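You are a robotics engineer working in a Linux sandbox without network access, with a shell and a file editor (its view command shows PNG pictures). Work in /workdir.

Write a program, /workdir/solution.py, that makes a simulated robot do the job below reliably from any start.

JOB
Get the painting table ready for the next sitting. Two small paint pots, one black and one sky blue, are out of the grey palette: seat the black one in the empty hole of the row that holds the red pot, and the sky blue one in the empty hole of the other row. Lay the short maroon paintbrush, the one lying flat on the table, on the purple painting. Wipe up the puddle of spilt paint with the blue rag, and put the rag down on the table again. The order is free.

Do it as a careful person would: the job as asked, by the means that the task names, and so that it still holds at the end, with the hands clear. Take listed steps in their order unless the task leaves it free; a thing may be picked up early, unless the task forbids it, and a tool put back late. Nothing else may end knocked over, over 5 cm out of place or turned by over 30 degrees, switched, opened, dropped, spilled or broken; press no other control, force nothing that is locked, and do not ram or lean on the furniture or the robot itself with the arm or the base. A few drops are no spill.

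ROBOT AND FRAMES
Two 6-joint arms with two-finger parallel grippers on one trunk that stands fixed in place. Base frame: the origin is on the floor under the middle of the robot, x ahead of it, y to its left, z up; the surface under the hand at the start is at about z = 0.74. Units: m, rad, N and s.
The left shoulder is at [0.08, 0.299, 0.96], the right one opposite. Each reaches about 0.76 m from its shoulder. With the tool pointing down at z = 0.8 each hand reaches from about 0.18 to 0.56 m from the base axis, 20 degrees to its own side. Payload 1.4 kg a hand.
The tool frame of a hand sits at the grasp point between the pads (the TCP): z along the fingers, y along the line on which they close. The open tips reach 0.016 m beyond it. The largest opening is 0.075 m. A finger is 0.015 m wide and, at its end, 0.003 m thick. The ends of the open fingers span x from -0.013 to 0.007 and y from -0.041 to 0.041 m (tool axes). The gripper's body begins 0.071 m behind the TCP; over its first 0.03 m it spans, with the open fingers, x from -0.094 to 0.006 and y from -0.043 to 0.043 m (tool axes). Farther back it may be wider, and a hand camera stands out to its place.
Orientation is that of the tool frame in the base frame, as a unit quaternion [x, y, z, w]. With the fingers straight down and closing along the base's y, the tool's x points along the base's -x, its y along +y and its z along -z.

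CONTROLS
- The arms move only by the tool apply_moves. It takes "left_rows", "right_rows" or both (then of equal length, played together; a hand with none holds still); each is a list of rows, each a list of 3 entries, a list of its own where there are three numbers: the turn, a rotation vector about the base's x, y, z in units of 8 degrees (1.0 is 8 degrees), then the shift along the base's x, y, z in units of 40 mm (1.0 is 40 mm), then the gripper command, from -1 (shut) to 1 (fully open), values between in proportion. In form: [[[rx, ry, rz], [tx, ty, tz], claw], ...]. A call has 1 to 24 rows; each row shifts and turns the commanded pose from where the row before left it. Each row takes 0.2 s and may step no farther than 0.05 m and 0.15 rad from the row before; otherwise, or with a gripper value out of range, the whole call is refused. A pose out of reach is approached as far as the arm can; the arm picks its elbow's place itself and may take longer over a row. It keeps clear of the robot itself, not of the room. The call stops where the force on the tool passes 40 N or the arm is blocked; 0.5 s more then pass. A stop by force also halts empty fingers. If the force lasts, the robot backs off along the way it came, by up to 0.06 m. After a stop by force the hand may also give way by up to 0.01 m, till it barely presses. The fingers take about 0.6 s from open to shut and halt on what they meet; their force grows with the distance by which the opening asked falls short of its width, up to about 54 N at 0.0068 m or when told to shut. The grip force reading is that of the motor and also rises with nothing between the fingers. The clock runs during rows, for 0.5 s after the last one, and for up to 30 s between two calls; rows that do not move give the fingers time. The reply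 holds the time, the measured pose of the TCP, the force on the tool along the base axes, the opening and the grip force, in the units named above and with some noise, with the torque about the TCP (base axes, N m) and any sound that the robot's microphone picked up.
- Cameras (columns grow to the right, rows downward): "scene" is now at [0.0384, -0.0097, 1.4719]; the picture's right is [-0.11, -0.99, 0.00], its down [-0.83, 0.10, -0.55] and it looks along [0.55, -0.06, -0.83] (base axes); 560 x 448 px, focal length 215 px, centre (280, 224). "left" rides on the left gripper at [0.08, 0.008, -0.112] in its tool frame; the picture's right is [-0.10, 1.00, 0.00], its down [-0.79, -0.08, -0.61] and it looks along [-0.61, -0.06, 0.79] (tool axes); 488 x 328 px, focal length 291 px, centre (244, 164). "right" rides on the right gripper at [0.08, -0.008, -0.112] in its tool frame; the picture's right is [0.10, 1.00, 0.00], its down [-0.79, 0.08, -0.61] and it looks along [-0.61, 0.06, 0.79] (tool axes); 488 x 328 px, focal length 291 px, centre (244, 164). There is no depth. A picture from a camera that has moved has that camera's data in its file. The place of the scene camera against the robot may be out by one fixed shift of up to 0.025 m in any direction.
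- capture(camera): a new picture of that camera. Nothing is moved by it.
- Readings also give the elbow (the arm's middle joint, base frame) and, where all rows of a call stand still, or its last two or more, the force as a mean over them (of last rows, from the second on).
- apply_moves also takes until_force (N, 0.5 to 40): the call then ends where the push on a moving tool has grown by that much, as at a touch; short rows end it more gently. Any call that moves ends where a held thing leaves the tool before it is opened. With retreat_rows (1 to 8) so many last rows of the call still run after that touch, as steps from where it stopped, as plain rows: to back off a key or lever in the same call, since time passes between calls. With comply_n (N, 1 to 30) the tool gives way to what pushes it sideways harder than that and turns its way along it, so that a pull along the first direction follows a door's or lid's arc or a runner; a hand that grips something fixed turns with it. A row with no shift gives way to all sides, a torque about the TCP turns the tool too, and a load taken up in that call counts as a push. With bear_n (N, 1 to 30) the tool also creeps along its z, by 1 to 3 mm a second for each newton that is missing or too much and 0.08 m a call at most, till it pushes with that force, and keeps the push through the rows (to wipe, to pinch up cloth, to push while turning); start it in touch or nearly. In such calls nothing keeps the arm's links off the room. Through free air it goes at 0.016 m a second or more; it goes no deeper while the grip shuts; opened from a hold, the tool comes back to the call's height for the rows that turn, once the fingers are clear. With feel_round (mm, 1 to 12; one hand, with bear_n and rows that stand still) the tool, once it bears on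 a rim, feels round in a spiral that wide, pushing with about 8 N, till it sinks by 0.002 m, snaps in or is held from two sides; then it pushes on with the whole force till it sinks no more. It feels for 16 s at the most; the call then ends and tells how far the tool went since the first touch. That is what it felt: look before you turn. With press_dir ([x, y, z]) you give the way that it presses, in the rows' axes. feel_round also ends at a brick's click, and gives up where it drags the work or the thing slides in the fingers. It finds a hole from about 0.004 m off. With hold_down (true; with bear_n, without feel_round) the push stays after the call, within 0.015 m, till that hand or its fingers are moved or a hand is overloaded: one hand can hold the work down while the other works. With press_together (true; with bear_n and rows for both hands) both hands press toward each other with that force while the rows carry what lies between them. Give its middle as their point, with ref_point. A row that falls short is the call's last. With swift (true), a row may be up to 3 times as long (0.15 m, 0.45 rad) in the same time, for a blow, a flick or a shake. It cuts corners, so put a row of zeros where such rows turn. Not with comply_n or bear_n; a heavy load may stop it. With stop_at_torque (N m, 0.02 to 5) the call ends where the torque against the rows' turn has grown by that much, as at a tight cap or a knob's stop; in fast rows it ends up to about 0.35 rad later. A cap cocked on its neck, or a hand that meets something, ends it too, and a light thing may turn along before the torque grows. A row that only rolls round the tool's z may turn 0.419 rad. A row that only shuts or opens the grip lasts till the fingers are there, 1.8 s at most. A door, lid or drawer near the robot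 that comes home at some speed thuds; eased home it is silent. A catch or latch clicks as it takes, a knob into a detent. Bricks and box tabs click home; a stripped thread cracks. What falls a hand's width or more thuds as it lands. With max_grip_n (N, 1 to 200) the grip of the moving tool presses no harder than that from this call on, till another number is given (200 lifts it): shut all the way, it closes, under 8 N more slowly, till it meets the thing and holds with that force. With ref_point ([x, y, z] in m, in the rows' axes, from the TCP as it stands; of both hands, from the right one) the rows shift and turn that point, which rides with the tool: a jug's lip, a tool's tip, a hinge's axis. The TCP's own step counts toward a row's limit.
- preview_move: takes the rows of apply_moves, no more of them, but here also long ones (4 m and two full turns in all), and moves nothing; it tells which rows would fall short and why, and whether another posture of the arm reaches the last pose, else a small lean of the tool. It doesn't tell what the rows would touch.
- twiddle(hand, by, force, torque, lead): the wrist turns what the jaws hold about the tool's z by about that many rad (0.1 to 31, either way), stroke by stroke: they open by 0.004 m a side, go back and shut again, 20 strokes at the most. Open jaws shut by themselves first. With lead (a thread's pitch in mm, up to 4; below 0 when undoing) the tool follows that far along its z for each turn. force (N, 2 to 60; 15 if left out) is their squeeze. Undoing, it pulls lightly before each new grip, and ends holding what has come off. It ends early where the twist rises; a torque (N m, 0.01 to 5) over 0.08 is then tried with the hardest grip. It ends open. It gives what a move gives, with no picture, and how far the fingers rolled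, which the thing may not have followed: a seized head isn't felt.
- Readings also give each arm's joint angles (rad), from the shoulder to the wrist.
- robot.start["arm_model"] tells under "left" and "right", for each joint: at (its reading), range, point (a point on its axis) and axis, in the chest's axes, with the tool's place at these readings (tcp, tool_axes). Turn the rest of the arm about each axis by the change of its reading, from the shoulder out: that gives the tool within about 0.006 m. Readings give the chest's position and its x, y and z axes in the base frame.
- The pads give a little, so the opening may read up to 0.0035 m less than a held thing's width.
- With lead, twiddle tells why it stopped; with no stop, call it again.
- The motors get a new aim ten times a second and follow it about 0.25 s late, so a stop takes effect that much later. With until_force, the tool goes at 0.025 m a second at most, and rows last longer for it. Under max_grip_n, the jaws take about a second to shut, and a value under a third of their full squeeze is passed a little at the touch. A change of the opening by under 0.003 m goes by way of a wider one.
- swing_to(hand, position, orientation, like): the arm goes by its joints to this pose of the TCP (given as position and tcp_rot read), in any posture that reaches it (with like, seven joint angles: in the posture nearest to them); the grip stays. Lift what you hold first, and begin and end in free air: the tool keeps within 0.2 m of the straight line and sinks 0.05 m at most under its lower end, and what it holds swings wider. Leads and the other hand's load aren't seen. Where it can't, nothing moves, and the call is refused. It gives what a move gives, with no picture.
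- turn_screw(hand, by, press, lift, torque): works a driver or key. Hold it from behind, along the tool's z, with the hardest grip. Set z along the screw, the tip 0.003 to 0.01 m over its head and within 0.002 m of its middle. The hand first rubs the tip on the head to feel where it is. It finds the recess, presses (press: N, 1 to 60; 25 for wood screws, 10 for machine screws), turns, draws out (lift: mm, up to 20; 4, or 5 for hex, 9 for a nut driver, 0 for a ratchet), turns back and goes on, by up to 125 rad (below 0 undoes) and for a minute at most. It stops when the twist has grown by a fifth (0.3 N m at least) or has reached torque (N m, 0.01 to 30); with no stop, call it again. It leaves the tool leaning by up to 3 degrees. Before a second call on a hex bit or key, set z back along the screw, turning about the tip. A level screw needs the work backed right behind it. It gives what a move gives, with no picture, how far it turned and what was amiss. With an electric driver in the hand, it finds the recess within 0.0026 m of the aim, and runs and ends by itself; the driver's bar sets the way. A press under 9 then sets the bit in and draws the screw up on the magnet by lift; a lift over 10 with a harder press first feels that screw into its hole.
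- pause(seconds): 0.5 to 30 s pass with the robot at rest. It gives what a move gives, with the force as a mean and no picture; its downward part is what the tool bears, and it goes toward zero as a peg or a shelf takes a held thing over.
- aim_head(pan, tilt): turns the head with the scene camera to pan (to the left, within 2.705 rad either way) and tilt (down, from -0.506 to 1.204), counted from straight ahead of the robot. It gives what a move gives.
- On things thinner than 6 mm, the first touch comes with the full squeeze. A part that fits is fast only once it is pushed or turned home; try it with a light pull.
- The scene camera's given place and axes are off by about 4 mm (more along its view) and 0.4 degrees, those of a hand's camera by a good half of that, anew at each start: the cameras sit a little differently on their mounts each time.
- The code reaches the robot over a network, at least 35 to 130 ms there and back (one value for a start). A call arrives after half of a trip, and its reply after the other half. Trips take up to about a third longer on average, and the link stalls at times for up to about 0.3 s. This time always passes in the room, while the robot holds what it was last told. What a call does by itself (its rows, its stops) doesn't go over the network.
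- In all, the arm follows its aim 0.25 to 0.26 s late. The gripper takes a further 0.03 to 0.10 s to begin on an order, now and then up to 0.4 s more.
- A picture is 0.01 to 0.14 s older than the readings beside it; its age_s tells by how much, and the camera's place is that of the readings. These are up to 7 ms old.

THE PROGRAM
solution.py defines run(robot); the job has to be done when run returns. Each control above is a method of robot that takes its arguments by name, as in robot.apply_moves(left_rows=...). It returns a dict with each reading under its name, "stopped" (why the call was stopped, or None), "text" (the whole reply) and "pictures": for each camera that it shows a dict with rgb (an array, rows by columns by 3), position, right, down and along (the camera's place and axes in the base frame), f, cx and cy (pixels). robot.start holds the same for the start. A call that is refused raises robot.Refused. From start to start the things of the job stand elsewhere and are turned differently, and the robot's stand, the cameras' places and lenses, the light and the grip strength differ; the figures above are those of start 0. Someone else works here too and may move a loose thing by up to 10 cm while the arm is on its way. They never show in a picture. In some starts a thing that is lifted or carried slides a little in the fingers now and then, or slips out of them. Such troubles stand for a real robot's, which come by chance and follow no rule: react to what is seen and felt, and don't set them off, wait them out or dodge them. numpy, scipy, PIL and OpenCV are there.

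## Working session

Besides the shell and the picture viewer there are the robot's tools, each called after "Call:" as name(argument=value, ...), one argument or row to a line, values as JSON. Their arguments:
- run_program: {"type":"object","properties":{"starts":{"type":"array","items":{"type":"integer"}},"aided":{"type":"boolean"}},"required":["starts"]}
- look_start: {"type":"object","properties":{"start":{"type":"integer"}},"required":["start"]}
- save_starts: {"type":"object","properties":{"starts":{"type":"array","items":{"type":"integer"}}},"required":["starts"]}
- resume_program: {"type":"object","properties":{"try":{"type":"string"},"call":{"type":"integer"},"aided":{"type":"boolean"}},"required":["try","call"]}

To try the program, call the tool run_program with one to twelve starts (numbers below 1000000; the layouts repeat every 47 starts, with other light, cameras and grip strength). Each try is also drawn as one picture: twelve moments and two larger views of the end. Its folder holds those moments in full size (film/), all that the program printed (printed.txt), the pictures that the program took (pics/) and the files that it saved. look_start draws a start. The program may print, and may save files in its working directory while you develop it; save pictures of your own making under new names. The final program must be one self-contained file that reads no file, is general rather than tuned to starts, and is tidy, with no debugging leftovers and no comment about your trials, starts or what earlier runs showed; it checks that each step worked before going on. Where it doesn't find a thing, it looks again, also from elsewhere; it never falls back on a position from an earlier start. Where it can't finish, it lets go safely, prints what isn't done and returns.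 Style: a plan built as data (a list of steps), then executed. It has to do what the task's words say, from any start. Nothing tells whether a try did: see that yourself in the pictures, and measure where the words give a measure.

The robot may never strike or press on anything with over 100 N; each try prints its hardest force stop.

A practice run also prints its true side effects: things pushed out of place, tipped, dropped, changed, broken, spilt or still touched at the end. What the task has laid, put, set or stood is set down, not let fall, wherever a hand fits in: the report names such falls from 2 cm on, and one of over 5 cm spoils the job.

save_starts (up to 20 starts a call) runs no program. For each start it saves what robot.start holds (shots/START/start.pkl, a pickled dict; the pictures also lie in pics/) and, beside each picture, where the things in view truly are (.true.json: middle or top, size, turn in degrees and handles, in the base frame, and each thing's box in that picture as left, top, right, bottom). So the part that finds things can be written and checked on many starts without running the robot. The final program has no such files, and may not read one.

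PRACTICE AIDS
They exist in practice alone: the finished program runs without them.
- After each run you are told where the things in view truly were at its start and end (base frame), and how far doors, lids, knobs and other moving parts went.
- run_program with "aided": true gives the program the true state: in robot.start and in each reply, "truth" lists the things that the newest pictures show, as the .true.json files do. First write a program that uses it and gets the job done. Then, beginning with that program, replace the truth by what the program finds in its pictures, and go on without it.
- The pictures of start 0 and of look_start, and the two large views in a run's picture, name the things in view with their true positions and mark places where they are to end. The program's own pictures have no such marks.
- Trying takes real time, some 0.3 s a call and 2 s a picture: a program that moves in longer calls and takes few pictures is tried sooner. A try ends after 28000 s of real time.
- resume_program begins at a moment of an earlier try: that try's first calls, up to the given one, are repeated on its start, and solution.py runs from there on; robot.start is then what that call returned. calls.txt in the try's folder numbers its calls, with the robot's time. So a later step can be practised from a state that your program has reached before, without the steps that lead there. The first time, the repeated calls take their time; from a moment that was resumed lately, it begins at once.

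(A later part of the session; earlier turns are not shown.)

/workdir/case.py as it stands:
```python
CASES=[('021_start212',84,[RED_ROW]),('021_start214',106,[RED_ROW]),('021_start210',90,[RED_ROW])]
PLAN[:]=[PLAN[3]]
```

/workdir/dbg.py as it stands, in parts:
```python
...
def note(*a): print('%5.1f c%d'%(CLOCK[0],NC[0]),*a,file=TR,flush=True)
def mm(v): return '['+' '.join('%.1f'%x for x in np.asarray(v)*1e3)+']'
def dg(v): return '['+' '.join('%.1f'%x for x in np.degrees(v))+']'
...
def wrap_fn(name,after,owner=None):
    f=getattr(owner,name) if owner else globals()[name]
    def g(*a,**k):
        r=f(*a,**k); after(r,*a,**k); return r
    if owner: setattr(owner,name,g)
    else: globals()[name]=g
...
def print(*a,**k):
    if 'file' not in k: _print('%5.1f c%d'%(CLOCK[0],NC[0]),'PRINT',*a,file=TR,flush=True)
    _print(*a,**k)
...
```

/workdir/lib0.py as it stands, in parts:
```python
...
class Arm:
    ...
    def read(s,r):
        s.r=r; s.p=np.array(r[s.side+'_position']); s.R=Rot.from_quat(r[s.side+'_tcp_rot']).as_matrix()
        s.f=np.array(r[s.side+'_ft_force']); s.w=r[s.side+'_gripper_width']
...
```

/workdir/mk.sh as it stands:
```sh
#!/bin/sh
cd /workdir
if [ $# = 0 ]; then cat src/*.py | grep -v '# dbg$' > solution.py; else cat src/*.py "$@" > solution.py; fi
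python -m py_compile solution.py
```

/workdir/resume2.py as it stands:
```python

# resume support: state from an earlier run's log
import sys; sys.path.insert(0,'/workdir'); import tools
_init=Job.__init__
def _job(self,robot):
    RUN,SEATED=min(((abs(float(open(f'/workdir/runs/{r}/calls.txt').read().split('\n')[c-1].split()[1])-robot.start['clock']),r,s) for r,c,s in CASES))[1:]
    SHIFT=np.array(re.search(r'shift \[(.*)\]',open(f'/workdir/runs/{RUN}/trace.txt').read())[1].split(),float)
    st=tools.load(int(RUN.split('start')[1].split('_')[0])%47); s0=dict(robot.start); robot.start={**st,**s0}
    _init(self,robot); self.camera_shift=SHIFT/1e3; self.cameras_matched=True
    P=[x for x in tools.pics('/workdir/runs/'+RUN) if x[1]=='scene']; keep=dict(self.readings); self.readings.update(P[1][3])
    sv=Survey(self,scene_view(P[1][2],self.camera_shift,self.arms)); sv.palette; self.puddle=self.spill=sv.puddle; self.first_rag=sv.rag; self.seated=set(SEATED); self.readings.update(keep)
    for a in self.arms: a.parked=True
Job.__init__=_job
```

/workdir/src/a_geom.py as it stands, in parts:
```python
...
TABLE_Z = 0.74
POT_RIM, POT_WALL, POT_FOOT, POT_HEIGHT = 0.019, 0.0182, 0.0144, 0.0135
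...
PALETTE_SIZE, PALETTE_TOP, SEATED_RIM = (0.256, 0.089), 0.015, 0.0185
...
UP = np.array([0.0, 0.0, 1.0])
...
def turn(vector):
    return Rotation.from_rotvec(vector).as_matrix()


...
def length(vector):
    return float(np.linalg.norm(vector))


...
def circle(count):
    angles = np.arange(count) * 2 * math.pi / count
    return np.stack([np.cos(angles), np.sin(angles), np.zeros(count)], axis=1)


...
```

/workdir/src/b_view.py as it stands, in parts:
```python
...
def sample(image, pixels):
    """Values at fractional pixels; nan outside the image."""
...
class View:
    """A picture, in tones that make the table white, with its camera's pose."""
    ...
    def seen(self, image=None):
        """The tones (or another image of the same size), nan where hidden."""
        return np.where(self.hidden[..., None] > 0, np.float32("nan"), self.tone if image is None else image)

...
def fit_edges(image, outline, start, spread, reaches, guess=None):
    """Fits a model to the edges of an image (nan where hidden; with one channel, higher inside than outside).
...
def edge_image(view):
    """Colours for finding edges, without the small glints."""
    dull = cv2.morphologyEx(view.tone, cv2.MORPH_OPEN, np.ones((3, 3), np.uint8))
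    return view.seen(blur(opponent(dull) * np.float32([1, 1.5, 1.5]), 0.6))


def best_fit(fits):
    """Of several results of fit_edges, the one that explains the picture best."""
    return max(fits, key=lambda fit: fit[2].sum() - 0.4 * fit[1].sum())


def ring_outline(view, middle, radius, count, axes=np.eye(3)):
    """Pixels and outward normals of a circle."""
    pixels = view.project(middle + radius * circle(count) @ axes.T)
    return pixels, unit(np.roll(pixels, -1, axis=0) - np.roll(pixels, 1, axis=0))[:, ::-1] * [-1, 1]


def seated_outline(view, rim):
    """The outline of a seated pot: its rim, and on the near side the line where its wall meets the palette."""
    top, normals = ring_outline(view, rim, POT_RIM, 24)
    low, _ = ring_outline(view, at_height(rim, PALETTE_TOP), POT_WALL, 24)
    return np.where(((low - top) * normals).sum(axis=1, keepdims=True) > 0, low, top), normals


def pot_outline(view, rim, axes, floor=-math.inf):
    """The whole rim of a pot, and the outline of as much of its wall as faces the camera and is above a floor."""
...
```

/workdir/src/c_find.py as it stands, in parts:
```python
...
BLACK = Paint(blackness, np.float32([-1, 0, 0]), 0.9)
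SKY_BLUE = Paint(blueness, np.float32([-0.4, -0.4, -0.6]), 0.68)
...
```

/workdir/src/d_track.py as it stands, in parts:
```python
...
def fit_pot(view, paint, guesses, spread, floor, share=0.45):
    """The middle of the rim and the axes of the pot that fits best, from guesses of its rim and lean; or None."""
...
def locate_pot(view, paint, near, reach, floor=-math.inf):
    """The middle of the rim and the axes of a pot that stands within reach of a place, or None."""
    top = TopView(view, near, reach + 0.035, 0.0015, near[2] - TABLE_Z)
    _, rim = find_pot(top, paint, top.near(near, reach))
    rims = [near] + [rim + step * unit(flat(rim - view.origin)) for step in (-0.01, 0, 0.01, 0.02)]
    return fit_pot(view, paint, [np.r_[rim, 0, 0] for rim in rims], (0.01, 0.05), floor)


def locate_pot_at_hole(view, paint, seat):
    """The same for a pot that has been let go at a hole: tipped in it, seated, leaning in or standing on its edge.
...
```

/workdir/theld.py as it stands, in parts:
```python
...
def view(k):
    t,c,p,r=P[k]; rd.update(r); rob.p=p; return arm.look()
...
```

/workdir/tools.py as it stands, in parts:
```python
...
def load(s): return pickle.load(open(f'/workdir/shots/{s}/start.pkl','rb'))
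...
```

```bash
cd /workdir; cat runs/023_start214/trace.txt; echo; cat runs/024_start210/trace.txt; ls runs/024_start210; grep -n "def locate_pot_at_hole" -B45 -A25 src/d_track.py
```

```text
205.7 c3 PLAN pot [569.4 -118.9 765.5] [569.4 -118.9 765.5] 1.51 right h0.74 t0.35 l0.00 h0.04 t0.35 l0.00
217.6 c8    camoff [-1.6 -1.7 3.4]
217.6 c8  p1 palette [2.1 -1.4 -0.0][-3.7 0.8 0.5] 128 95
217.6 c8  p1 pot [567.2 -118.9 763.0][14.6 -29.9] 104 74 guess [569.4 -118.9 761.5]
223.6 c9 grip right 0.000 -> 0.0 0.1 [554.0 -125.3 791.5]
225.3 c11 settle [560.6 -107.9 794.3] err [0.6 1.3 1.9] lag [4.0 -1.4 5.1]
233.1 c21 touch [560.6 -107.9 786.3] err [0.0 0.4 -16.0] lag [2.7 -0.7 9.2] f 2.6
235.8 c25  p2 palette [2.3 -1.5 0.3][-4.4 3.7 0.3] 137 102
235.8 c25  p2 pot [569.6 -118.8 757.0][-1.8 -0.6] 104 90 guess [569.4 -118.9 758.5]
246.5 c30 PRINT The painting table is ready.

177.0 c3 PLAN pot [574.6 -125.6 765.5] [574.6 -125.6 765.5] 1.62 right h0.73 t0.42 l0.00 h-0.07 t0.42 l0.00
190.3 c8    camoff None
190.3 c8  p1 palette [1.2 -4.0 -1.7][0.8 0.5 8.7] 149 116
190.3 c8  p1 pot [574.1 -125.0 757.4][-2.2 -2.0] 104 70 guess [574.6 -125.6 758.5]
200.8 c13 PRINT The painting table is ready.
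calls.txt
film
film.png
log.pkl
ov_001.jpg
pics
printed.txt
solution.py
trace.txt
28-    guesses = []
29-    for spin in (0,) if reach < 0.03 else (0, -0.1, 0.1):
30-        values = start + [0, 0, spin, 0, 0, 0]
31-        scores = score(values, offsets).reshape(len(steps), -1)
32-        tops = np.flatnonzero(scores == ndimage.maximum_filter(scores, 3))
33-        guesses += [(scores.flat[i], values + np.r_[0, 0, 0, offsets[i]]) for i in tops]
34-    scale = np.array([0.03, 0.03, 0.03, 0.004, 0.004, 0.006])
35-    fits = [minimize(lambda v: 0.004 * ((v - start / scale)[[0, 1, 5]] ** 2).sum() - score(v * scale)[0], guess / scale,
36-                     method="Nelder-Mead", options={"initial_simplex": guess / scale + np.r_[np.eye(6), np.zeros((1, 6))],
37-                                                    "xatol": 0.1, "fatol": 0.002})
38-            for _, guess in sorted(guesses, key=lambda guess: -guess[0])[:4]]
39-    best = min(fits, key=lambda fit: fit.fun)
40-    return best.x * scale
41-
42-
43-def locate_palette(view, palette, pivot, start, reach):
44-    """The correction of the view that puts most of the palette's rings on edges in the picture, or None."""
45-    image, spread = edge_image(view), np.array([0.025, 0.025, 0.025, 0.005, 0.005, 0.005])
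46-    guesses = [match_palette(view, palette, pivot, start, reach), start]
47-    guesses += [guess + np.r_[0, 0, 0, 0.005 * sign * view.axes[:, 2]] for guess in guesses for sign in (-1, 1)]
48-    values, in_sight, on_edge = best_fit(
49-        fit_edges(image, lambda v: palette_outline(view.corrected(v, pivot), palette), guess, spread, (10, 7, 5, 3, 2, 2))
50-        for guess in guesses)
51-    view.info = (in_sight.sum(), on_edge.sum())  # dbg
52-    return values if on_edge.sum() > max(50 if reach > 0.01 else 15, 0.63 * in_sight.sum()) else None
53-
54-
55-def fit_pot(view, paint, guesses, spread, floor, share=0.45):
56-    """The middle of the rim and the axes of the pot that fits best, from guesses of its rim and lean; or None."""
57-    image, radius = edge_image(view) @ paint.contrast, view.f * POT_RIM / length(guesses[0][:3] - view.origin)
58-    values, in_sight, on_edge = best_fit(
59-        fit_edges(image, lambda v: pot_outline(view, v[:3], turn([*v[3:], 0]), floor), guess, np.repeat(spread, (3, 2)),
60-                  np.geomspace(max(0.3 * radius, 4), 2, 7)) for guess in guesses)
61-    view.info = (in_sight.sum(), on_edge.sum())  # dbg
62-    return (values[:3], turn([*values[3:], 0])) if on_edge.sum() > max(25, share * in_sight.sum()) else None
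63-
64-
65-def locate_pot(view, paint, near, reach, floor=-math.inf):
66-    """The middle of the rim and the axes of a pot that stands within reach of a place, or None."""
67-    top = TopView(view, near, reach + 0.035, 0.0015, near[2] - TABLE_Z)
68-    _, rim = find_pot(top, paint, top.near(near, reach))
69-    rims = [near] + [rim + step * unit(flat(rim - view.origin)) for step in (-0.01, 0, 0.01, 0.02)]
70-    return fit_pot(view, paint, [np.r_[rim, 0, 0] for rim in rims], (0.01, 0.05), floor)
71-
72-
73:def locate_pot_at_hole(view, paint, seat):
74-    """The same for a pot that has been let go at a hole: tipped in it, seated, leaning in or standing on its edge.
75-
76-    It is taken for tipped only where its colour shows beyond the outline that it would have if seated.
77-    """
78-    floor, (pixels, normals) = TABLE_Z + PALETTE_TOP, seated_outline(view, seat)
79-    beyond = pixels + normals * np.array([0.001, 0.002, 0.003])[:, None, None] * view.f / length(seat - view.origin)
80-    sticks_out = (paint.likeness(sample(view.seen(), beyond)) > 0.95).all(axis=0).any()
81-    tipped = [np.r_[seat + 0.003 * UP, 0.65 * side[:2]] for side in circle(8)]
82-    askew = [np.r_[seat + 0.0055 * side + 0.007 * UP, lean * np.cross(side, UP)[:2]]
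83-             for side in circle(6) for lean in (0, 0.25)]
84-    return (sticks_out and fit_pot(view, paint, tipped, (0.002, 0.1), floor, 0.55)
85-            or fit_pot(view, paint, [np.r_[seat, 0, 0]] + askew, (0.002, 0.08), floor)
86-            or locate_pot(view, paint, seat + 0.01 * UP, 0.04, floor))
87-
88-
89-def locate_brush(view, brush, grip):
90-    """The brush moved sideways and turned onto the line that the view shows at the grip's place, or None."""
91-    top = TopView(view, grip, 0.13, 0.0015, brush.middle[2] - TABLE_Z)
92-    line = find_brush(top, top.seen, 0.15, brush.heading + np.arange(-0.24, 0.25, 0.03))
93-    view.info = (top.score, line)  # dbg
94-    if line is None or line.margin(grip) < -0.03 or abs((grip - line.middle) @ towards(line.heading)) > line.size[0] / 2:
95-        return None
96-    along = towards(line.heading)
97-    return Bar(line.middle + along * ((brush.middle - line.middle) @ along), line.heading, brush.size)
```

View /workdir/runs/024_start210/ov_001.jpg

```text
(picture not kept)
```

```bash
cd /workdir; cat hset.py; echo ------; cat th4.py; echo ------; cat tools.py; sed -n 1,26p src/d_track.py; grep -n "class Paint" -A28 src/c_find.py; grep -n "def seated_outline" -A12 src/*.py; grep -n "def pot_outline" -A22 src/*.py;  grep -n "def best_fit" -A6 src/*.py
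```

```text
# data set of the close looks at a pot let go in its hole
import sys; sys.path.insert(0,'/workdir')
for f in 'a_geom b_view c_find d_hide d_track e_move f_plan g_job'.split(): exec(open(f'src/{f}.py').read())
from tools import *
import types,sys,time
from multiprocessing import Pool
def one(run):
    txt=open(run+'/trace.txt').read(); st=int(run.split('start')[1].split('_')[0]); s=load(st%47); P=pics(run); out=[]
    want={int(m[1]):m for m in re.finditer(r'p(\d+) palette \[([-\d. ]+)\]\[([-\d. ]+)\][^\n]*\n[^\n]* p\1 pot [^\n]*guess \[([-\d. ]+)\]',txt)}
    cur=[None]; robot=types.SimpleNamespace(start=s,capture=lambda camera:{'pictures':{camera:cur[0]}}); job=Job(robot)
    for k,(t,c,p,r) in enumerate(P):
        if c=='scene' or k>max(want,default=0): continue
        job.readings.update(r); cur[0]=p; arm=job.arms[c=='right']; v=arm.look()
        if k in want:
            m=want[k]; val=np.r_[np.radians(np.array(m[2].split(),float)),np.array(m[3].split(),float)/1e3]; seat=np.array(m[4].split(),float)/1e3
            T=truth(st%47); black=length(flat(seat-T['near right palette socket']['top']))<length(flat(seat-T['far right palette socket']['top']))
            out.append((run[5:]+' p%d'%k,v.corrected(val,arm.position).__dict__,seat,black))
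    return out
if __name__=='__main__':
    R=Pool(8).map(one,[r for r in sorted(glob.glob('runs/01[789]_*')+glob.glob('runs/02?_*')) if 'from' not in r])
    R=[x for r in R for x in r]; pickle.dump(R,open('tmp/hset.pkl','wb')); print(len(R))
------
exec(open('hset.py').read().split('def one')[0])
R=pickle.load(open('tmp/hset.pkl','rb'))
def one(x):
    name,d,seat,black=x; v=View.__new__(View); v.__dict__.update(d)
    f=locate_pot_at_hole(v,BLACK if black else SKY_BLUE,seat)
    if not f or not(length(f[0]-seat)<.0035 and f[1][2,2]>math.cos(.14)): return name,f and (f[0]-seat,f[1][:,2])
np.set_printoptions(precision=3,suppress=True)
for o in Pool(8).map(one,R):
    if o: print(o)
------
import pickle, json, numpy as np, cv2
def load(s): return pickle.load(open(f'/workdir/shots/{s}/start.pkl','rb'))
def truth(s):
    d={}
    for c in ['scene','left','right']:
        for t in json.load(open(f'/workdir/shots/{s}/pics/000_{c}.true.json'))['things']:
            d.setdefault(t['name'],t)
    return d
def save(name,rgb): cv2.imwrite(name,np.ascontiguousarray(rgb[...,::-1]))
def grid(ims,n):
    h=max(i.shape[0] for i in ims); w=max(i.shape[1] for i in ims)
    rows=(len(ims)+n-1)//n
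    o=np.zeros((rows*h,n*w,3),np.uint8)
    for k,i in enumerate(ims):
        o[k//n*h:k//n*h+i.shape[0],k%n*w:k%n*w+i.shape[1]]=i
    return o
def proj(p,X):
    X=np.asarray(X,float)-np.asarray(p['position']); z=X@np.asarray(p['along'])
    return np.stack([p['cx']+p['f']*(X@np.asarray(p['right']))/z,p['cy']+p['f']*(X@np.asarray(p['down']))/z],-1)
def topview(p,c,half,res,z=0.74):
    n=int(2*half/res); g=(np.arange(n)-n/2+.5)*res
    X=np.stack(np.broadcast_arrays(c[0]-g[:,None],c[1]-g[None,:],z),-1)
    uv=proj(p,X).astype(np.float32)-.5
    return cv2.remap(p['rgb'],uv[...,0],uv[...,1],cv2.INTER_CUBIC)
import glob,os
def last(n=1): return sorted(glob.glob('/workdir/runs/*'))[-n:]
def pics(run):
    L=pickle.load(open(run+'/log.pkl','rb'))
    from scipy.spatial.transform import Rotation
    st={k:v for k,v in load(int(run.split('start')[1].split('_')[0])%47).items() if k!='pictures'}; out=[]
    for t,r in L:
        if t=='move':
            if 'qc' in r: st[r['side']+'_position']=r['p']; st[r['side']+'_tcp_rot']=Rotation.from_matrix(r['R']).as_quat()
            else: st.update(r)
        else:
            for c,p in r['pictures'].items(): out.append((t,c,p,{**st,**r}))
    return out
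def sheet(run,name,n=4,sel=None,crop=None):
    ims=[]
    for k,(t,c,p,r) in enumerate(pics(run)):
        if sel is not None and k not in sel: continue
        im=p['rgb'][::-1,::-1].copy() if c!='scene' else p['rgb'][60:388,36:524].copy()
        cv2.putText(im,f'{k} {t}',(4,322),0,.5,(0,255,0),1); ims.append(im)
    save(name,grid(ims,n))


def palette_outline(view, palette):
    """The rims of the seated pots and the edges of the empty holes."""
    rings = [ring_outline(view, palette.cell(i), HOLE_RADIUS, 64) if i in palette.empty
             else seated_outline(view, palette.cell(i, SEATED_RIM)) for i in range(len(CELLS))]
    return [np.concatenate(part) for part in zip(*rings)]


def match_palette(view, palette, pivot, start, reach):
    """The correction of the view (turn and shift) with which the palette's known colours match the picture."""
    spots, known = palette.place(SPOTS), np.isfinite(palette.looks[:, 0])
    spots, looks = spots[known], palette.looks[known]
    per_metre = view.f / length(palette.middle - view.origin)
    image = view.seen(blur(opponent(view.tone), max(0.002 * per_metre, 1.0)))

    def score(values, offsets=np.zeros((1, 3))):
        found = sample(image, view.corrected(values, pivot).project(spots - offsets[:, None]))
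        seen = np.isfinite(found[..., :1])
        count = seen.sum(axis=1, keepdims=True) + 1e-6
        a, b = (np.where(seen, c - (np.nan_to_num(c) * seen).sum(axis=1, keepdims=True) / count, 0) * [1, 1.5, 1.5]
                for c in (found, looks[None]))
        match = (a * b).sum(axis=(1, 2)) / np.sqrt((a * a).sum(axis=(1, 2)) * (b * b).sum(axis=(1, 2)) + 1e-9)
        return match * np.minimum(count[:, 0, 0] / (0.3 * len(spots)), 1) ** 0.5

    steps = np.arange(-reach, reach + 0.001, 0.008)
16:class Paint:
17-    """The colour of a pot: how much a tone is like it, the opponent colours that set it off, and a sure response."""
18-    likeness: object
19-    contrast: np.ndarray
20-    sure: float
21-
22-
23-BLACK = Paint(blackness, np.float32([-1, 0, 0]), 0.9)
24-SKY_BLUE = Paint(blueness, np.float32([-0.4, -0.4, -0.6]), 0.68)
25-
26-
27-@dataclass
28-class Palette:
29-    """Its pose, the tones of its cells against its own grey, its colours at the spots, and its empty cells."""
30-    middle: np.ndarray
31-    heading: float
32-    tones: np.ndarray = None
33-    looks: np.ndarray = None
34-    empty: tuple = ()
35-
36-    def place(self, local):
37-        return self.middle + np.asarray(local) @ about("z", self.heading).T
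38-
39-    def cell(self, index, height=PALETTE_TOP):
40-        return self.place(CELLS[index] + height * UP)
41-
42-    def fullness(self):
43-        """How unlike each cell is to a hole, which is a darker shade of the palette's own grey."""
44-        shades = opponent(self.tones)
src/b_view.py:204:def seated_outline(view, rim):
src/b_view.py-205-    """The outline of a seated pot: its rim, and on the near side the line where its wall meets the palette."""
src/b_view.py-206-    top, normals = ring_outline(view, rim, POT_RIM, 24)
src/b_view.py-207-    low, _ = ring_outline(view, at_height(rim, PALETTE_TOP), POT_WALL, 24)
src/b_view.py-208-    return np.where(((low - top) * normals).sum(axis=1, keepdims=True) > 0, low, top), normals
src/b_view.py-209-
src/b_view.py-210-
src/b_view.py-211-def pot_outline(view, rim, axes, floor=-math.inf):
src/b_view.py-212-    """The whole rim of a pot, and the outline of as much of its wall as faces the camera and is above a floor."""
src/b_view.py-213-    eye, taper = (view.origin - rim) @ axes, (POT_WALL - POT_FOOT) / POT_HEIGHT
src/b_view.py-214-    span = math.acos(np.clip((POT_WALL + taper * eye[2]) / length(eye[:2]), -1, 1))
src/b_view.py-215-    angles = heading_of(eye) + span * np.r_[-np.ones(8), np.linspace(-0.8, 0.8, 24), np.ones(8)]
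src/b_view.py-216-    spokes = np.stack([np.cos(angles), np.sin(angles)], axis=1) @ axes[:, :2].T
src/b_view.py:211:def pot_outline(view, rim, axes, floor=-math.inf):
src/b_view.py-212-    """The whole rim of a pot, and the outline of as much of its wall as faces the camera and is above a floor."""
src/b_view.py-213-    eye, taper = (view.origin - rim) @ axes, (POT_WALL - POT_FOOT) / POT_HEIGHT
src/b_view.py-214-    span = math.acos(np.clip((POT_WALL + taper * eye[2]) / length(eye[:2]), -1, 1))
src/b_view.py-215-    angles = heading_of(eye) + span * np.r_[-np.ones(8), np.linspace(-0.8, 0.8, 24), np.ones(8)]
src/b_view.py-216-    spokes = np.stack([np.cos(angles), np.sin(angles)], axis=1) @ axes[:, :2].T
src/b_view.py-217-    depths = np.clip(rim[2] + POT_WALL * spokes[:, 2] - floor, 0.002, POT_HEIGHT)
src/b_view.py-218-    depths *= np.r_[np.linspace(0.3, 0.8, 8), np.ones(24), np.linspace(0.8, 0.3, 8)]
src/b_view.py-219-    wall = view.project(rim + (POT_WALL - taper * depths)[:, None] * spokes - depths[:, None] * axes[:, 2])
src/b_view.py-220-    normals = np.concatenate([np.gradient(part, axis=0) for part in np.split(wall, (8, 32))])
src/b_view.py-221-    ring, ring_normals = ring_outline(view, rim, POT_RIM, 64, axes)
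src/b_view.py-222-    shows = span > 0.5
src/b_view.py-223-    return np.r_[ring, wall if shows else wall + 1e4], np.r_[ring_normals, unit(normals)[:, ::-1] * [-1, 1]]
src/b_view.py:193:def best_fit(fits):
src/b_view.py-194-    """Of several results of fit_edges, the one that explains the picture best."""
src/b_view.py-195-    return max(fits, key=lambda fit: fit[2].sum() - 0.4 * fit[1].sum())
src/b_view.py-196-
src/b_view.py-197-
src/b_view.py-198-def ring_outline(view, middle, radius, count, axes=np.eye(3)):
src/b_view.py-199-    """Pixels and outward normals of a circle."""
```

```bash
cd /workdir; cat > th5.py <<'E'
exec(open('hset.py').read().split('def one')[0])
R=pickle.load(open('tmp/hset.pkl','rb'))
def one(x):
    name,d,seat,black=x; v=View.__new__(View); v.__dict__.update(d); view=v; paint=BLACK if black else SKY_BLUE
    floor, (pixels, normals) = TABLE_Z + PALETTE_TOP, seated_outline(view, seat)
    beyond = pixels + normals * np.array([0.001, 0.002, 0.003])[:, None, None] * view.f / length(seat - view.origin)
    L=np.nan_to_num(paint.likeness(sample(view.seen(), beyond)),nan=-1).min(axis=0)
    tipped = [np.r_[seat + 0.003 * UP, 0.65 * side[:2]] for side in circle(8)]
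    ft=fit_pot(view, paint, tipped, (0.002, 0.1), floor, 0.0); it=view.info
    fs=fit_pot(view, paint, [np.r_[seat, 0, 0]], (0.002, 0.08), floor,0); i2=view.info
    # edge support along the rim only
    return name,'B' if black else 'S',np.sort(L)[-3:].round(2),it,ft and round(math.degrees(math.acos(ft[1][2,2]))),i2
if __name__=='__main__':
  for o in Pool(8).map(one,R):
    if o[4] and o[4]>15 or o[2][-1]>.6: print(*o)
E
sed -i "s/cur=\[None\]; robot/cur=[None]; robot/" hset.py; python hset.py; python th5.py | sed 's/np.int64//g'
```

```text
88
017_start106 p11 B [0.79 0.86 0.89] ((104), (52)) 34 ((104), (66))
017_start106 p21 S [0.39 0.4  0.48] ((104), (52)) 30 ((104), (75))
017_start142 p14 B [0.61 0.61 0.65] ((104), (72)) 35 ((64), (40))
017_start142 p60 S [0.17 0.21 0.21] ((104), (55)) 31 ((104), (89))
018_start112 p11 B [0.   0.04 0.15] ((104), (47)) 31 ((104), (94))
018_start112 p21 S [0.23 0.26 0.29] ((104), (51)) 32 ((104), (87))
018_start113 p12 B [0.45 0.47 0.48] ((104), (56)) 35 ((104), (90))
018_start113 p22 S [0.28 0.28 0.29] ((104), (51)) 34 ((104), (93))
018_start145 p16 B [0.5  0.58 0.63] ((104), (47)) 36 ((104), (71))
018_start145 p28 S [0.38 0.4  0.41] ((104), (51)) 33 ((104), (81))
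018_start189 p16 B [0.46 0.52 0.56] ((104), (59)) 33 ((104), (86))
018_start189 p26 S [0.12 0.13 0.21] ((104), (58)) 30 ((104), (86))
019_start101 p13 B [0.43 0.43 0.56] ((104), (52)) 28 ((104), (84))
019_start101 p22 S [0.26 0.27 0.29] ((104), (53)) 36 ((104), (91))
019_start103 p14 B [0.63 0.69 0.76] ((104), (44)) 36 ((104), (75))
019_start104 p11 B [0.51 0.52 0.54] ((104), (50)) 37 ((104), (91))
019_start104 p22 S [0.2 0.2 0.2] ((104), (57)) 28 ((104), (90))
019_start108 p10 B [0.42 0.44 0.46] ((104), (51)) 37 ((104), (88))
019_start108 p20 S [0.22 0.23 0.26] ((104), (52)) 28 ((104), (90))
019_start123 p11 B [0.48 0.49 0.58] ((104), (59)) 30 ((104), (87))
019_start123 p21 S [0.26 0.28 0.28] ((104), (74)) 38 ((64), (64))
019_start131 p25 B [0.39 0.4  0.45] ((104), (63)) 30 ((104), (92))
019_start131 p46 S [0.27 0.27 0.28] ((104), (58)) 36 ((104), (92))
019_start135 p11 B [0.67 0.67 0.71] ((104), (41)) 35 ((104), (72))
019_start135 p21 S [0.4  0.43 0.47] ((104), (49)) 34 ((104), (88))
019_start136 p12 B [0.63 0.65 0.66] ((104), (44)) 35 ((104), (71))
019_start136 p21 S [0.46 0.46 0.49] ((104), (56)) 34 ((104), (91))
019_start137 p10 B [0.   0.04 0.09] ((104), (52)) 35 ((104), (95))
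019_start137 p19 S [0.87 0.9  0.97] ((104), (46)) 35 ((104), (86))
019_start138 p14 B [0.43 0.47 0.48] ((104), (60)) 32 ((104), (83))
019_start138 p24 S [0.28 0.3  0.31] ((104), (57)) 30 ((104), (88))
019_start139 p12 B [0.   0.01 0.07] ((104), (50)) 31 ((104), (101))
019_start139 p24 S [0.25 0.29 0.29] ((104), (57)) 30 ((104), (83))
019_start141 p10 B [0.43 0.44 0.46] ((104), (56)) 29 ((104), (91))
019_start141 p20 S [0.23 0.26 0.27] ((104), (49)) 36 ((104), (88))
020_start110 p10 B [0.   0.06 0.28] ((104), (42)) 39 ((104), (86))
020_start110 p23 S [0.28 0.29 0.32] ((104), (55)) 31 ((104), (90))
020_start115 p11 B [0.66 0.7  0.71] ((104), (37)) 32 ((104), (65))
020_start115 p20 S [0.3  0.3  0.31] ((104), (47)) 27 ((104), (79))
020_start121 p12 B [0.25 0.26 0.68] ((104), (56)) 37 ((104), (81))
020_start121 p21 S [0.27 0.27 0.3 ] ((104), (53)) 32 ((104), (85))
020_start125 p11 B [0.37 0.42 0.43] ((104), (52)) 30 ((104), (96))
020_start125 p21 S [0.22 0.26 0.26] ((104), (54)) 39 ((104), (88))
020_start127 p11 B [0.51 0.52 0.52] ((104), (58)) 31 ((104), (87))
020_start127 p22 S [0.24 0.27 0.31] ((104), (54)) 36 ((104), (94))
020_start132 p10 B [0.71 0.9  0.93] ((104), (46)) 23 ((104), (64))
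020_start132 p20 S [0.42 0.46 0.5 ] ((104), (47)) 37 ((104), (84))
020_start150 p12 B [0.56 0.63 0.67] ((104), (50)) 30 ((104), (75))
020_start150 p21 S [0.37 0.4  0.4 ] ((104), (54)) 33 ((104), (90))
020_start178 p11 B [0.51 0.59 0.71] ((104), (63)) 31 ((104), (89))
020_start178 p20 S [0.3  0.32 0.35] ((104), (60)) 37 ((104), (80))
020_start182 p11 B [0.65 0.74 0.74] ((104), (41)) 38 ((104), (73))
020_start182 p21 S [0.43 0.45 0.49] ((104), (49)) 30 ((104), (88))
020_start183 p11 B [0.71 0.75 0.77] ((104), (43)) 33 ((104), (74))
020_start183 p20 S [0.35 0.37 0.38] ((104), (57)) 34 ((104), (82))
020_start184 p11 B [0.   0.02 0.12] ((104), (47)) 33 ((104), (94))
020_start184 p20 S [0.28 0.31 0.32] ((104), (52)) 30 ((104), (80))
020_start99 p11 B [0.34 0.46 0.62] ((104), (43)) 30 ((104), (69))
020_start99 p21 S [0.34 0.4  0.4 ] ((104), (54)) 28 ((104), (82))
021_start194 p11 B [0.13 0.23 0.37] ((104), (100)) 49 ((64), (64))
021_start194 p12 B [0.22 0.26 0.45] ((104), (60)) 35 ((104), (92))
021_start194 p22 S [0.25 0.28 0.29] ((104), (60)) 35 ((104), (89))
021_start196 p14 B [0.33 0.41 0.43] ((104), (48)) 28 ((104), (94))
021_start196 p29 S [0.3  0.34 0.34] ((104), (50)) 32 ((104), (83))
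021_start201 p12 B [0.   0.   0.06] ((104), (50)) 31 ((104), (96))
021_start201 p20 S [0.31 0.31 0.35] ((104), (45)) 33 ((104), (78))
021_start201 p28 S [0.34 0.35 0.36] ((104), (56)) 31 ((104), (77))
021_start203 p13 B [0. 0. 0.] ((104), (47)) 32 ((104), (92))
021_start203 p23 S [0.36 0.38 0.66] ((104), (59)) 34 ((104), (78))
021_start205 p12 B [0.32 0.44 0.45] ((104), (53)) 28 ((104), (94))
021_start205 p20 S [0.32 0.32 0.35] ((104), (60)) 31 ((104), (95))
021_start208 p12 B [0.09 0.15 0.38] ((104), (54)) 32 ((104), (89))
021_start208 p28 S [0.25 0.26 0.28] ((104), (51)) 32 ((104), (90))
021_start210 p16 B [0.   0.18 0.31] ((104), (48)) 32 ((104), (93))
021_start211 p9 B [0.3  0.3  0.61] ((104), (56)) 40 ((104), (87))
021_start211 p19 S [0.23 0.25 0.28] ((104), (56)) 28 ((104), (90))
021_start212 p14 B [0.   0.   0.17] ((104), (42)) 36 ((104), (97))
021_start212 p23 S [0.42 0.58 1.  ] ((104), (65)) 30 ((104), (77))
021_start213 p9 B [0.02 0.07 0.55] ((104), (60)) 32 ((104), (93))
021_start213 p27 S [0.23 0.23 0.26] ((104), (44)) 34 ((104), (87))
021_start214 p21 S [0.5 1.  1. ] ((104), (74)) 35 ((104), (79))
021_start216 p14 B [0.72 0.72 0.78] ((104), (42)) 35 ((104), (66))
021_start216 p26 S [0.44 0.44 0.47] ((104), (48)) 32 ((104), (84))
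022_start212 p1 S [0.27 0.29 1.  ] ((104), (68)) 35 ((104), (81))
022_start212 p2 S [0.28 0.45 0.62] ((104), (55)) 36 ((104), (85))
023_start214 p1 S [0.47 1.   1.  ] ((104), (78)) 35 ((104), (77))
023_start214 p2 S [0.71 0.82 0.83] ((104), (51)) 31 ((104), (93))
024_start210 p1 S [0.26 0.28 0.87] ((64), (50)) 39 ((104), (71))
```

```bash
cd /workdir; cat > th5.py <<'E'
exec(open('hset.py').read().split('def one')[0])
R=pickle.load(open('tmp/hset.pkl','rb'))
def one(x):
    name,d,seat,black=x; v=View.__new__(View); v.__dict__.update(d); view=v; paint=BLACK if black else SKY_BLUE
    floor = TABLE_Z + PALETTE_TOP
    image, radius = edge_image(view) @ paint.contrast, view.f * POT_RIM / length(seat - view.origin)
    def fit(guesses,spread):
        r=[fit_edges(image, lambda v: pot_outline(view, v[:3], turn([*v[3:], 0]), floor), guess, np.repeat(spread, (3, 2)), np.geomspace(max(0.3 * radius, 4), 2, 7)) for guess in guesses]
        r=max(r,key=lambda f:f[2][:64].sum()); return int(r[2][:64].sum()),int(r[1][:64].sum()),round(math.degrees(length(r[0][3:]))),round(1e3*length(r[0][:3]-seat))
    tipped = [np.r_[seat + 0.003 * UP, 0.65 * side[:2]] for side in circle(8)]
    t=fit(tipped,(0.002,0.1)); s=fit([np.r_[seat,0,0]],(0.002,0.08))
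    return t[0]-s[0],name,'B' if black else 'S',t,s
if __name__=='__main__':
  for o in sorted(Pool(8).map(one,R))[-16:]: print(*o)
E
python th5.py
```

```text
-25 019_start103 p14 B (29, 64, 32, 4) (54, 64, 3, 2)
-25 019_start123 p21 S (39, 64, 38, 2) (64, 64, 0, 1)
-25 020_start127 p11 B (37, 64, 39, 3) (62, 64, 1, 1)
-25 020_start132 p10 B (22, 64, 23, 5) (47, 64, 3, 3)
-25 021_start194 p12 B (39, 64, 38, 2) (64, 64, 0, 1)
-24 019_start138 p24 S (36, 64, 37, 3) (60, 64, 0, 1)
-23 019_start131 p25 B (41, 64, 38, 3) (64, 64, 0, 1)
-18 020_start178 p11 B (45, 64, 37, 3) (63, 64, 1, 1)
-18 022_start212 p2 S (30, 64, 32, 3) (48, 64, 2, 2)
-9 021_start212 p23 S (39, 64, 30, 5) (48, 64, 5, 3)
-2 022_start212 p1 S (42, 64, 36, 3) (44, 64, 4, 5)
0 021_start194 p11 B (64, 64, 50, 2) (64, 64, 1, 1)
2 023_start214 p1 S (46, 64, 35, 3) (44, 64, 4, 5)
5 021_start214 p21 S (49, 64, 35, 5) (44, 64, 4, 2)
6 017_start142 p14 B (46, 64, 35, 5) (40, 64, 1, 2)
18 024_start210 p1 S (51, 64, 39, 4) (33, 64, 3, 1)
```

```bash
cd /workdir; python - <<'E'
s=open('src/d_track.py').read()
a=s.index('def fit_pot(view'); b=s.index('def locate_pot(view')
s=s[:a]+'''def pot_fits(view, paint, guesses, spread, floor):
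    """The results of fit_edges for a pot's outline, one from each guess of its rim's middle and its lean."""
    image, radius = edge_image(view) @ paint.contrast, view.f * POT_RIM / length(guesses[0][:3] - view.origin)
    return [fit_edges(image, lambda v: pot_outline(view, *pot_pose(v), floor), guess, np.repeat(spread, (3, 2)),
                      np.geomspace(max(0.3 * radius, 4), 2, 7)) for guess in guesses]


def pot_pose(values):
    return values[:3], turn([*values[3:], 0])


def fit_pot(view, paint, guesses, spread, floor):
    """The middle of the rim and the axes of the pot that fits best, or None."""
    values, in_sight, on_edge = best_fit(pot_fits(view, paint, guesses, spread, floor))
    view.info = (in_sight.sum(), on_edge.sum())  # dbg
    return pot_pose(values) if on_edge.sum() > max(25, 0.45 * in_sight.sum()) else None


'''+s[b:]
a=s.index('def locate_pot_at_hole'); b=s.index('def locate_brush')
s=s[:a]+'''def locate_pot_at_hole(view, paint, seat):
    """The same for a pot that has been let go at a hole: tipped in it, seated, leaning in or standing on its edge.

    It is taken for tipped where a seated rim shows only in part, and a tipped one shows nearly as well.
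    """
    def rim_shown(fit):
        return fit[2][:RIM_POINTS].mean()

    floor, upright = TABLE_Z + PALETTE_TOP, [np.r_[seat, 0, 0]]
    tips = [np.r_[seat + 0.003 * UP, 0.65 * side[:2]] for side in circle(8)]
    seated, tipped = (max(pot_fits(view, paint, guesses, (0.002, 0.09), floor), key=rim_shown)
                      for guesses in (upright, tips))
    if rim_shown(seated) < 0.85 and rim_shown(tipped) > max(0.75 * rim_shown(seated), 0.55):
        return pot_pose(tipped[0])
    askew = [np.r_[seat + 0.0055 * side + 0.007 * UP, lean * np.cross(side, UP)[:2]]
             for side in circle(6) for lean in (0, 0.25)]
    return (fit_pot(view, paint, upright + askew, (0.002, 0.08), floor)
            or locate_pot(view, paint, seat + 0.01 * UP, 0.04, floor))


'''+s[b:]
open('src/d_track.py','w').write(s)
s=open('src/b_view.py').read()
s=s.replace("ring_outline(view, rim, POT_RIM, 64, axes)","ring_outline(view, rim, POT_RIM, RIM_POINTS, axes)")
s=s.replace("def pot_outline(view","RIM_POINTS = 64\n\n\ndef pot_outline(view")
open('src/b_view.py','w').write(s)
E
python th4.py; cat >> dbg.py <<'E'
wrap_fn('locate_pot_at_hole',lambda r,v,p,s:note('   at hole',r and mm(r[0]-s)+dg(r[1][:2,2])))
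E
```

```text
('017_start142 p14', (array([-0.001,  0.001,  0.005]), array([0.366, 0.438, 0.821])))
('021_start194 p11', (array([0.   , 0.002, 0.004]), array([-0.039, -0.057,  0.998])))
('021_start214 p21', (array([-0.002,  0.   ,  0.004]), array([ 0.323, -0.477,  0.817])))
('022_start212 p1', (array([-0.003, -0.   ,  0.002]), array([ 0.338, -0.463,  0.819])))
('023_start214 p1', (array([-0.003, -0.   ,  0.002]), array([ 0.257, -0.517,  0.816])))
('024_start210 p1', (array([ 0.001, -0.   ,  0.004]), array([-0.632,  0.002,  0.775])))
```

```bash
cd /workdir; sed -i 's/(0.002, 0.09), floor), key=rim_shown/(0.002, 0.1), floor), key=rim_shown/' src/d_track.py; python th4.py; sed -i 's/(0.002,0.08))$/(0.002,0.1))/' th5.py; python th5.py | tail -10
```

```text
('017_start142 p14', (array([-0.001,  0.001,  0.005]), array([0.37 , 0.436, 0.82 ])))
('021_start194 p11', (array([0.   , 0.002, 0.004]), array([-0.039, -0.057,  0.998])))
('021_start214 p21', (array([-0.002,  0.   ,  0.004]), array([ 0.322, -0.472,  0.821])))
('022_start212 p1', (array([-0.003, -0.   ,  0.002]), array([ 0.341, -0.467,  0.816])))
('023_start214 p1', (array([-0.003, -0.   ,  0.002]), array([ 0.254, -0.52 ,  0.816])))
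('024_start210 p1', (array([ 0.001, -0.   ,  0.004]), array([-0.628,  0.006,  0.778])))
-22 020_start182 p21 S (22, 64, 33, 4) (44, 64, 3, 1)
-20 022_start212 p2 S (30, 64, 32, 3) (50, 64, 3, 2)
-18 020_start178 p11 B (45, 64, 37, 3) (63, 64, 0, 1)
-9 021_start212 p23 S (39, 64, 30, 5) (48, 64, 5, 3)
-3 022_start212 p1 S (42, 64, 36, 3) (45, 64, 5, 5)
0 021_start194 p11 B (64, 64, 50, 2) (64, 64, 1, 1)
2 021_start214 p21 S (49, 64, 35, 5) (47, 64, 4, 2)
5 023_start214 p1 S (46, 64, 35, 3) (41, 64, 5, 5)
6 017_start142 p14 B (46, 64, 35, 5) (40, 64, 2, 2)
19 024_start210 p1 S (51, 64, 39, 4) (32, 64, 4, 1)
```

```bash
cd /workdir; cat > t.py <<'E'
exec(open('hset.py').read().split('def one')[0])
R=pickle.load(open('tmp/hset.pkl','rb'))
for name,d,seat,black in R:
    if name=='021_start212 p23':
        v=View.__new__(View); v.__dict__.update(d); paint=SKY_BLUE; floor=TABLE_Z+PALETTE_TOP
        tips = [np.r_[seat + 0.003 * UP, 0.65 * side[:2]] for side in circle(8)]
        for g in ([np.r_[seat,0,0]],tips):
            print([(f[2][:64].sum(),len(f[2])) for f in pot_fits(v,paint,g,(0.002,0.1),floor)])
        print(locate_pot_at_hole(v,paint,seat),seat)
E
python t.py; grep -n "def fit_edges" -A32 src/b_view.py; tail -5 th5.py
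```

```text
[(np.int64(48), 104)]
[(np.int64(14), 104), (np.int64(35), 104), (np.int64(24), 104), (np.int64(17), 104), (np.int64(7), 104), (np.int64(18), 104), (np.int64(26), 104), (np.int64(12), 104)]
(array([ 0.57285114, -0.11898998,  0.75580187]), array([[ 0.99909912,  0.00148404,  0.04241169],
       [ 0.00148404,  0.99755531, -0.06986561],
       [-0.04241169,  0.06986561,  0.99665443]])) [ 0.5729 -0.1197  0.7585]
155:def fit_edges(image, outline, start, spread, reaches, guess=None):
156-    """Fits a model to the edges of an image (nan where hidden; with one channel, higher inside than outside).
157-
158-    outline(values) gives pixels and their outward normals. The search begins at the guess, or else at the start,
159-    to which the values are drawn as the spread tells. Returns the values, and for each point whether it is in
160-    sight and whether it lies on an edge.
161-    """
162-    values = np.array(start if guess is None else guess, float)
163-    for reach in reaches:
164-        pixels, normals = outline(values)
165-        steps = np.arange(-reach - 0.75, reach + 0.76, 0.25)
166-        profiles = sample(image, pixels[:, None] + steps[:, None] * normals[:, None])
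167-        falls = np.nan_to_num(profiles[:, :-6] - profiles[:, 6:])
168-        slopes = falls.clip(0) if image.ndim == 2 else np.linalg.norm(falls, axis=-1)
169-        in_sight = np.isfinite(profiles[:, abs(steps) < 1 + reach / 3]).reshape(len(pixels), -1).all(axis=1)
170-        steps = steps[3:-3]
171-        crests = np.zeros_like(slopes)
172-        crests[:, 1:-1] = slopes[:, 1:-1] * (slopes[:, 1:-1] >= slopes[:, 2:]) * (slopes[:, 1:-1] >= slopes[:, :-2])
173-        best = np.argmax(np.sqrt(crests) * np.exp(-0.5 * (steps / (0.7 * reach)) ** 2), axis=1)
174-        strength = np.clip(crests[np.arange(len(best)), best] / 0.1, 0, 1) * in_sight
175-        found = steps[best]
176-        nudges = np.diag(spread) * 0.02
177-        jacobian = np.stack([((outline(values + d)[0] - pixels) * normals).sum(axis=1) / 0.02 for d in nudges], axis=1)
178-        change = np.zeros(len(values))
179-        for width in (reach, reach / 2, reach / 4, reach / 5):
180-            weights = strength / (1 + ((found - jacobian @ change) / max(width, 0.6)) ** 2) ** 2 / max(reach / 2, 1) ** 2
181-            change = np.linalg.solve(jacobian.T @ (jacobian * weights[:, None]) + np.eye(len(values)),
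182-                                     jacobian.T @ (weights * found) + (start - values) / spread)
183-        values = values + change * spread
184-    return values, in_sight, (abs(found - jacobian @ change) < 1.0) & (strength > 0.3)
185-
186-
187-def edge_image(view):
    tipped = [np.r_[seat + 0.003 * UP, 0.65 * side[:2]] for side in circle(8)]
    t=fit(tipped,(0.002,0.1)); s=fit([np.r_[seat,0,0]],(0.002,0.1))
    return t[0]-s[0],name,'B' if black else 'S',t,s
if __name__=='__main__':
  for o in sorted(Pool(8).map(one,R))[-16:]: print(*o)
```

```bash
cd /workdir; sed -i 's/max(0.75 \* rim_shown(seated), 0.55)/max(0.7 * rim_shown(seated), 0.52)/; s/and a tipped one shows nearly as well/and a tipped one shows about as well/' src/d_track.py; python th4.py; ./mk.sh dbg.py resume2.py case.py
```

```text
('017_start142 p14', (array([-0.001,  0.001,  0.005]), array([0.37 , 0.436, 0.82 ])))
('021_start194 p11', (array([0.   , 0.002, 0.004]), array([-0.039, -0.057,  0.998])))
('021_start212 p23', (array([-0.001,  0.   ,  0.004]), array([ 0.382, -0.316,  0.868])))
('021_start214 p21', (array([-0.002,  0.   ,  0.004]), array([ 0.322, -0.472,  0.821])))
('022_start212 p1', (array([-0.003, -0.   ,  0.002]), array([ 0.341, -0.467,  0.816])))
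('023_start214 p1', (array([-0.003, -0.   ,  0.002]), array([ 0.254, -0.52 ,  0.816])))
('024_start210 p1', (array([ 0.001, -0.   ,  0.004]), array([-0.628,  0.006,  0.778])))
```

Call:
resume_program(
  try="021_start210",
  call=90,
)

```text
start 210: the program ran to its end; ended at 224 s after 29 calls; force stops 0; side effects: spilled 4 ml or g; something was spilt; picture: runs/025_start210/film.png
truly, at the start (base frame, m): black paint pot middle [0.402, 0.082, 0.748], turned 16.0 degrees; near right palette socket top [0.603, -0.092, 0.743], turned 135.0 degrees; sky blue paint pot middle [0.409, -0.174, 0.748], turned -38.0 degrees; far right palette socket top [0.572, -0.121, 0.743], turned 135.0 degrees; short maroon paintbrush middle [0.294, -0.17, 0.744], turned 54.0 degrees; painted canvas panel middle [0.503, -0.45, 0.742], turned -132.0 degrees; paint rag middle [0.705, 0.044, 0.749]; painting table top [0.59, -0.144, 0.74], turned 135.0 degrees; mauve paint pot middle [0.601, -0.151, 0.751], turned -40.0 degrees; pink paint pot middle [0.63, -0.181, 0.751], turned -77.0 degrees; grey paint pot middle [0.632, -0.122, 0.751], turned -77.0 degrees; ice blue paint pot middle [0.659, -0.212, 0.751], turned 71.0 degrees; paint palette middle [0.66, -0.182, 0.748], turned 134.0 degrees; red paint pot middle [0.661, -0.152, 0.751], turned -114.0 degrees; violet paint pot middle [0.689, -0.242, 0.751], turned -3.0 degrees; coral paint pot middle [0.69, -0.183, 0.751], turned -40.0 degrees
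truly, at the end (base frame, m): black paint pot middle [0.603, -0.092, 0.751], turned -40.0 degrees; near right palette socket top [0.602, -0.092, 0.743], turned 135.0 degrees; far right palette socket top [0.572, -0.121, 0.743], turned 135.0 degrees; short maroon paintbrush middle [0.294, -0.17, 0.744], turned 54.0 degrees; painted canvas panel middle [0.503, -0.45, 0.742], turned -132.0 degrees; paint rag middle [0.705, 0.044, 0.749]; painting table top [0.59, -0.144, 0.74], turned 135.0 degrees; tablet middle [0.535, 0.506, 1.034], turned 137.0 degrees
The painting table is ready.
```

```bash
cd /workdir; cat runs/025_start210/trace.txt; ./mk.sh dbg.py
```

```text
178.2 c3 PLAN pot [574.4 -125.5 765.5] [574.4 -125.5 765.5] 1.62 right h0.73 t0.42 l0.00 h-0.07 t0.42 l-0.00
192.9 c8    camoff None
192.9 c8  p1 palette [1.2 -4.2 -1.7][0.8 0.5 7.9] 150 117
192.9 c8    at hole [0.9 -0.4 4.1][-36.2 -1.2]
200.1 c9 grip right 0.000 -> 0.0 41.1 [559.0 -125.1 794.5]
202.7 c12 settle [581.9 -125.8 786.9] err [-0.8 -0.6 -1.5] lag [2.9 2.9 6.5]
209.2 c20 touch [581.9 -125.8 778.9] err [-1.4 -0.5 -15.4] lag [2.9 2.3 8.6] f 0.9
212.4 c24  p2 palette [1.3 -4.2 -1.7][0.1 0.1 9.0] 134 122
212.4 c24  p2 pot [572.6 -125.5 758.3][-2.7 -0.7] 104 86 guess [574.4 -125.5 758.5]
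212.4 c24    at hole [-1.8 -0.1 -0.2][-2.7 -0.7]
223.4 c29 PRINT The painting table is ready.
```

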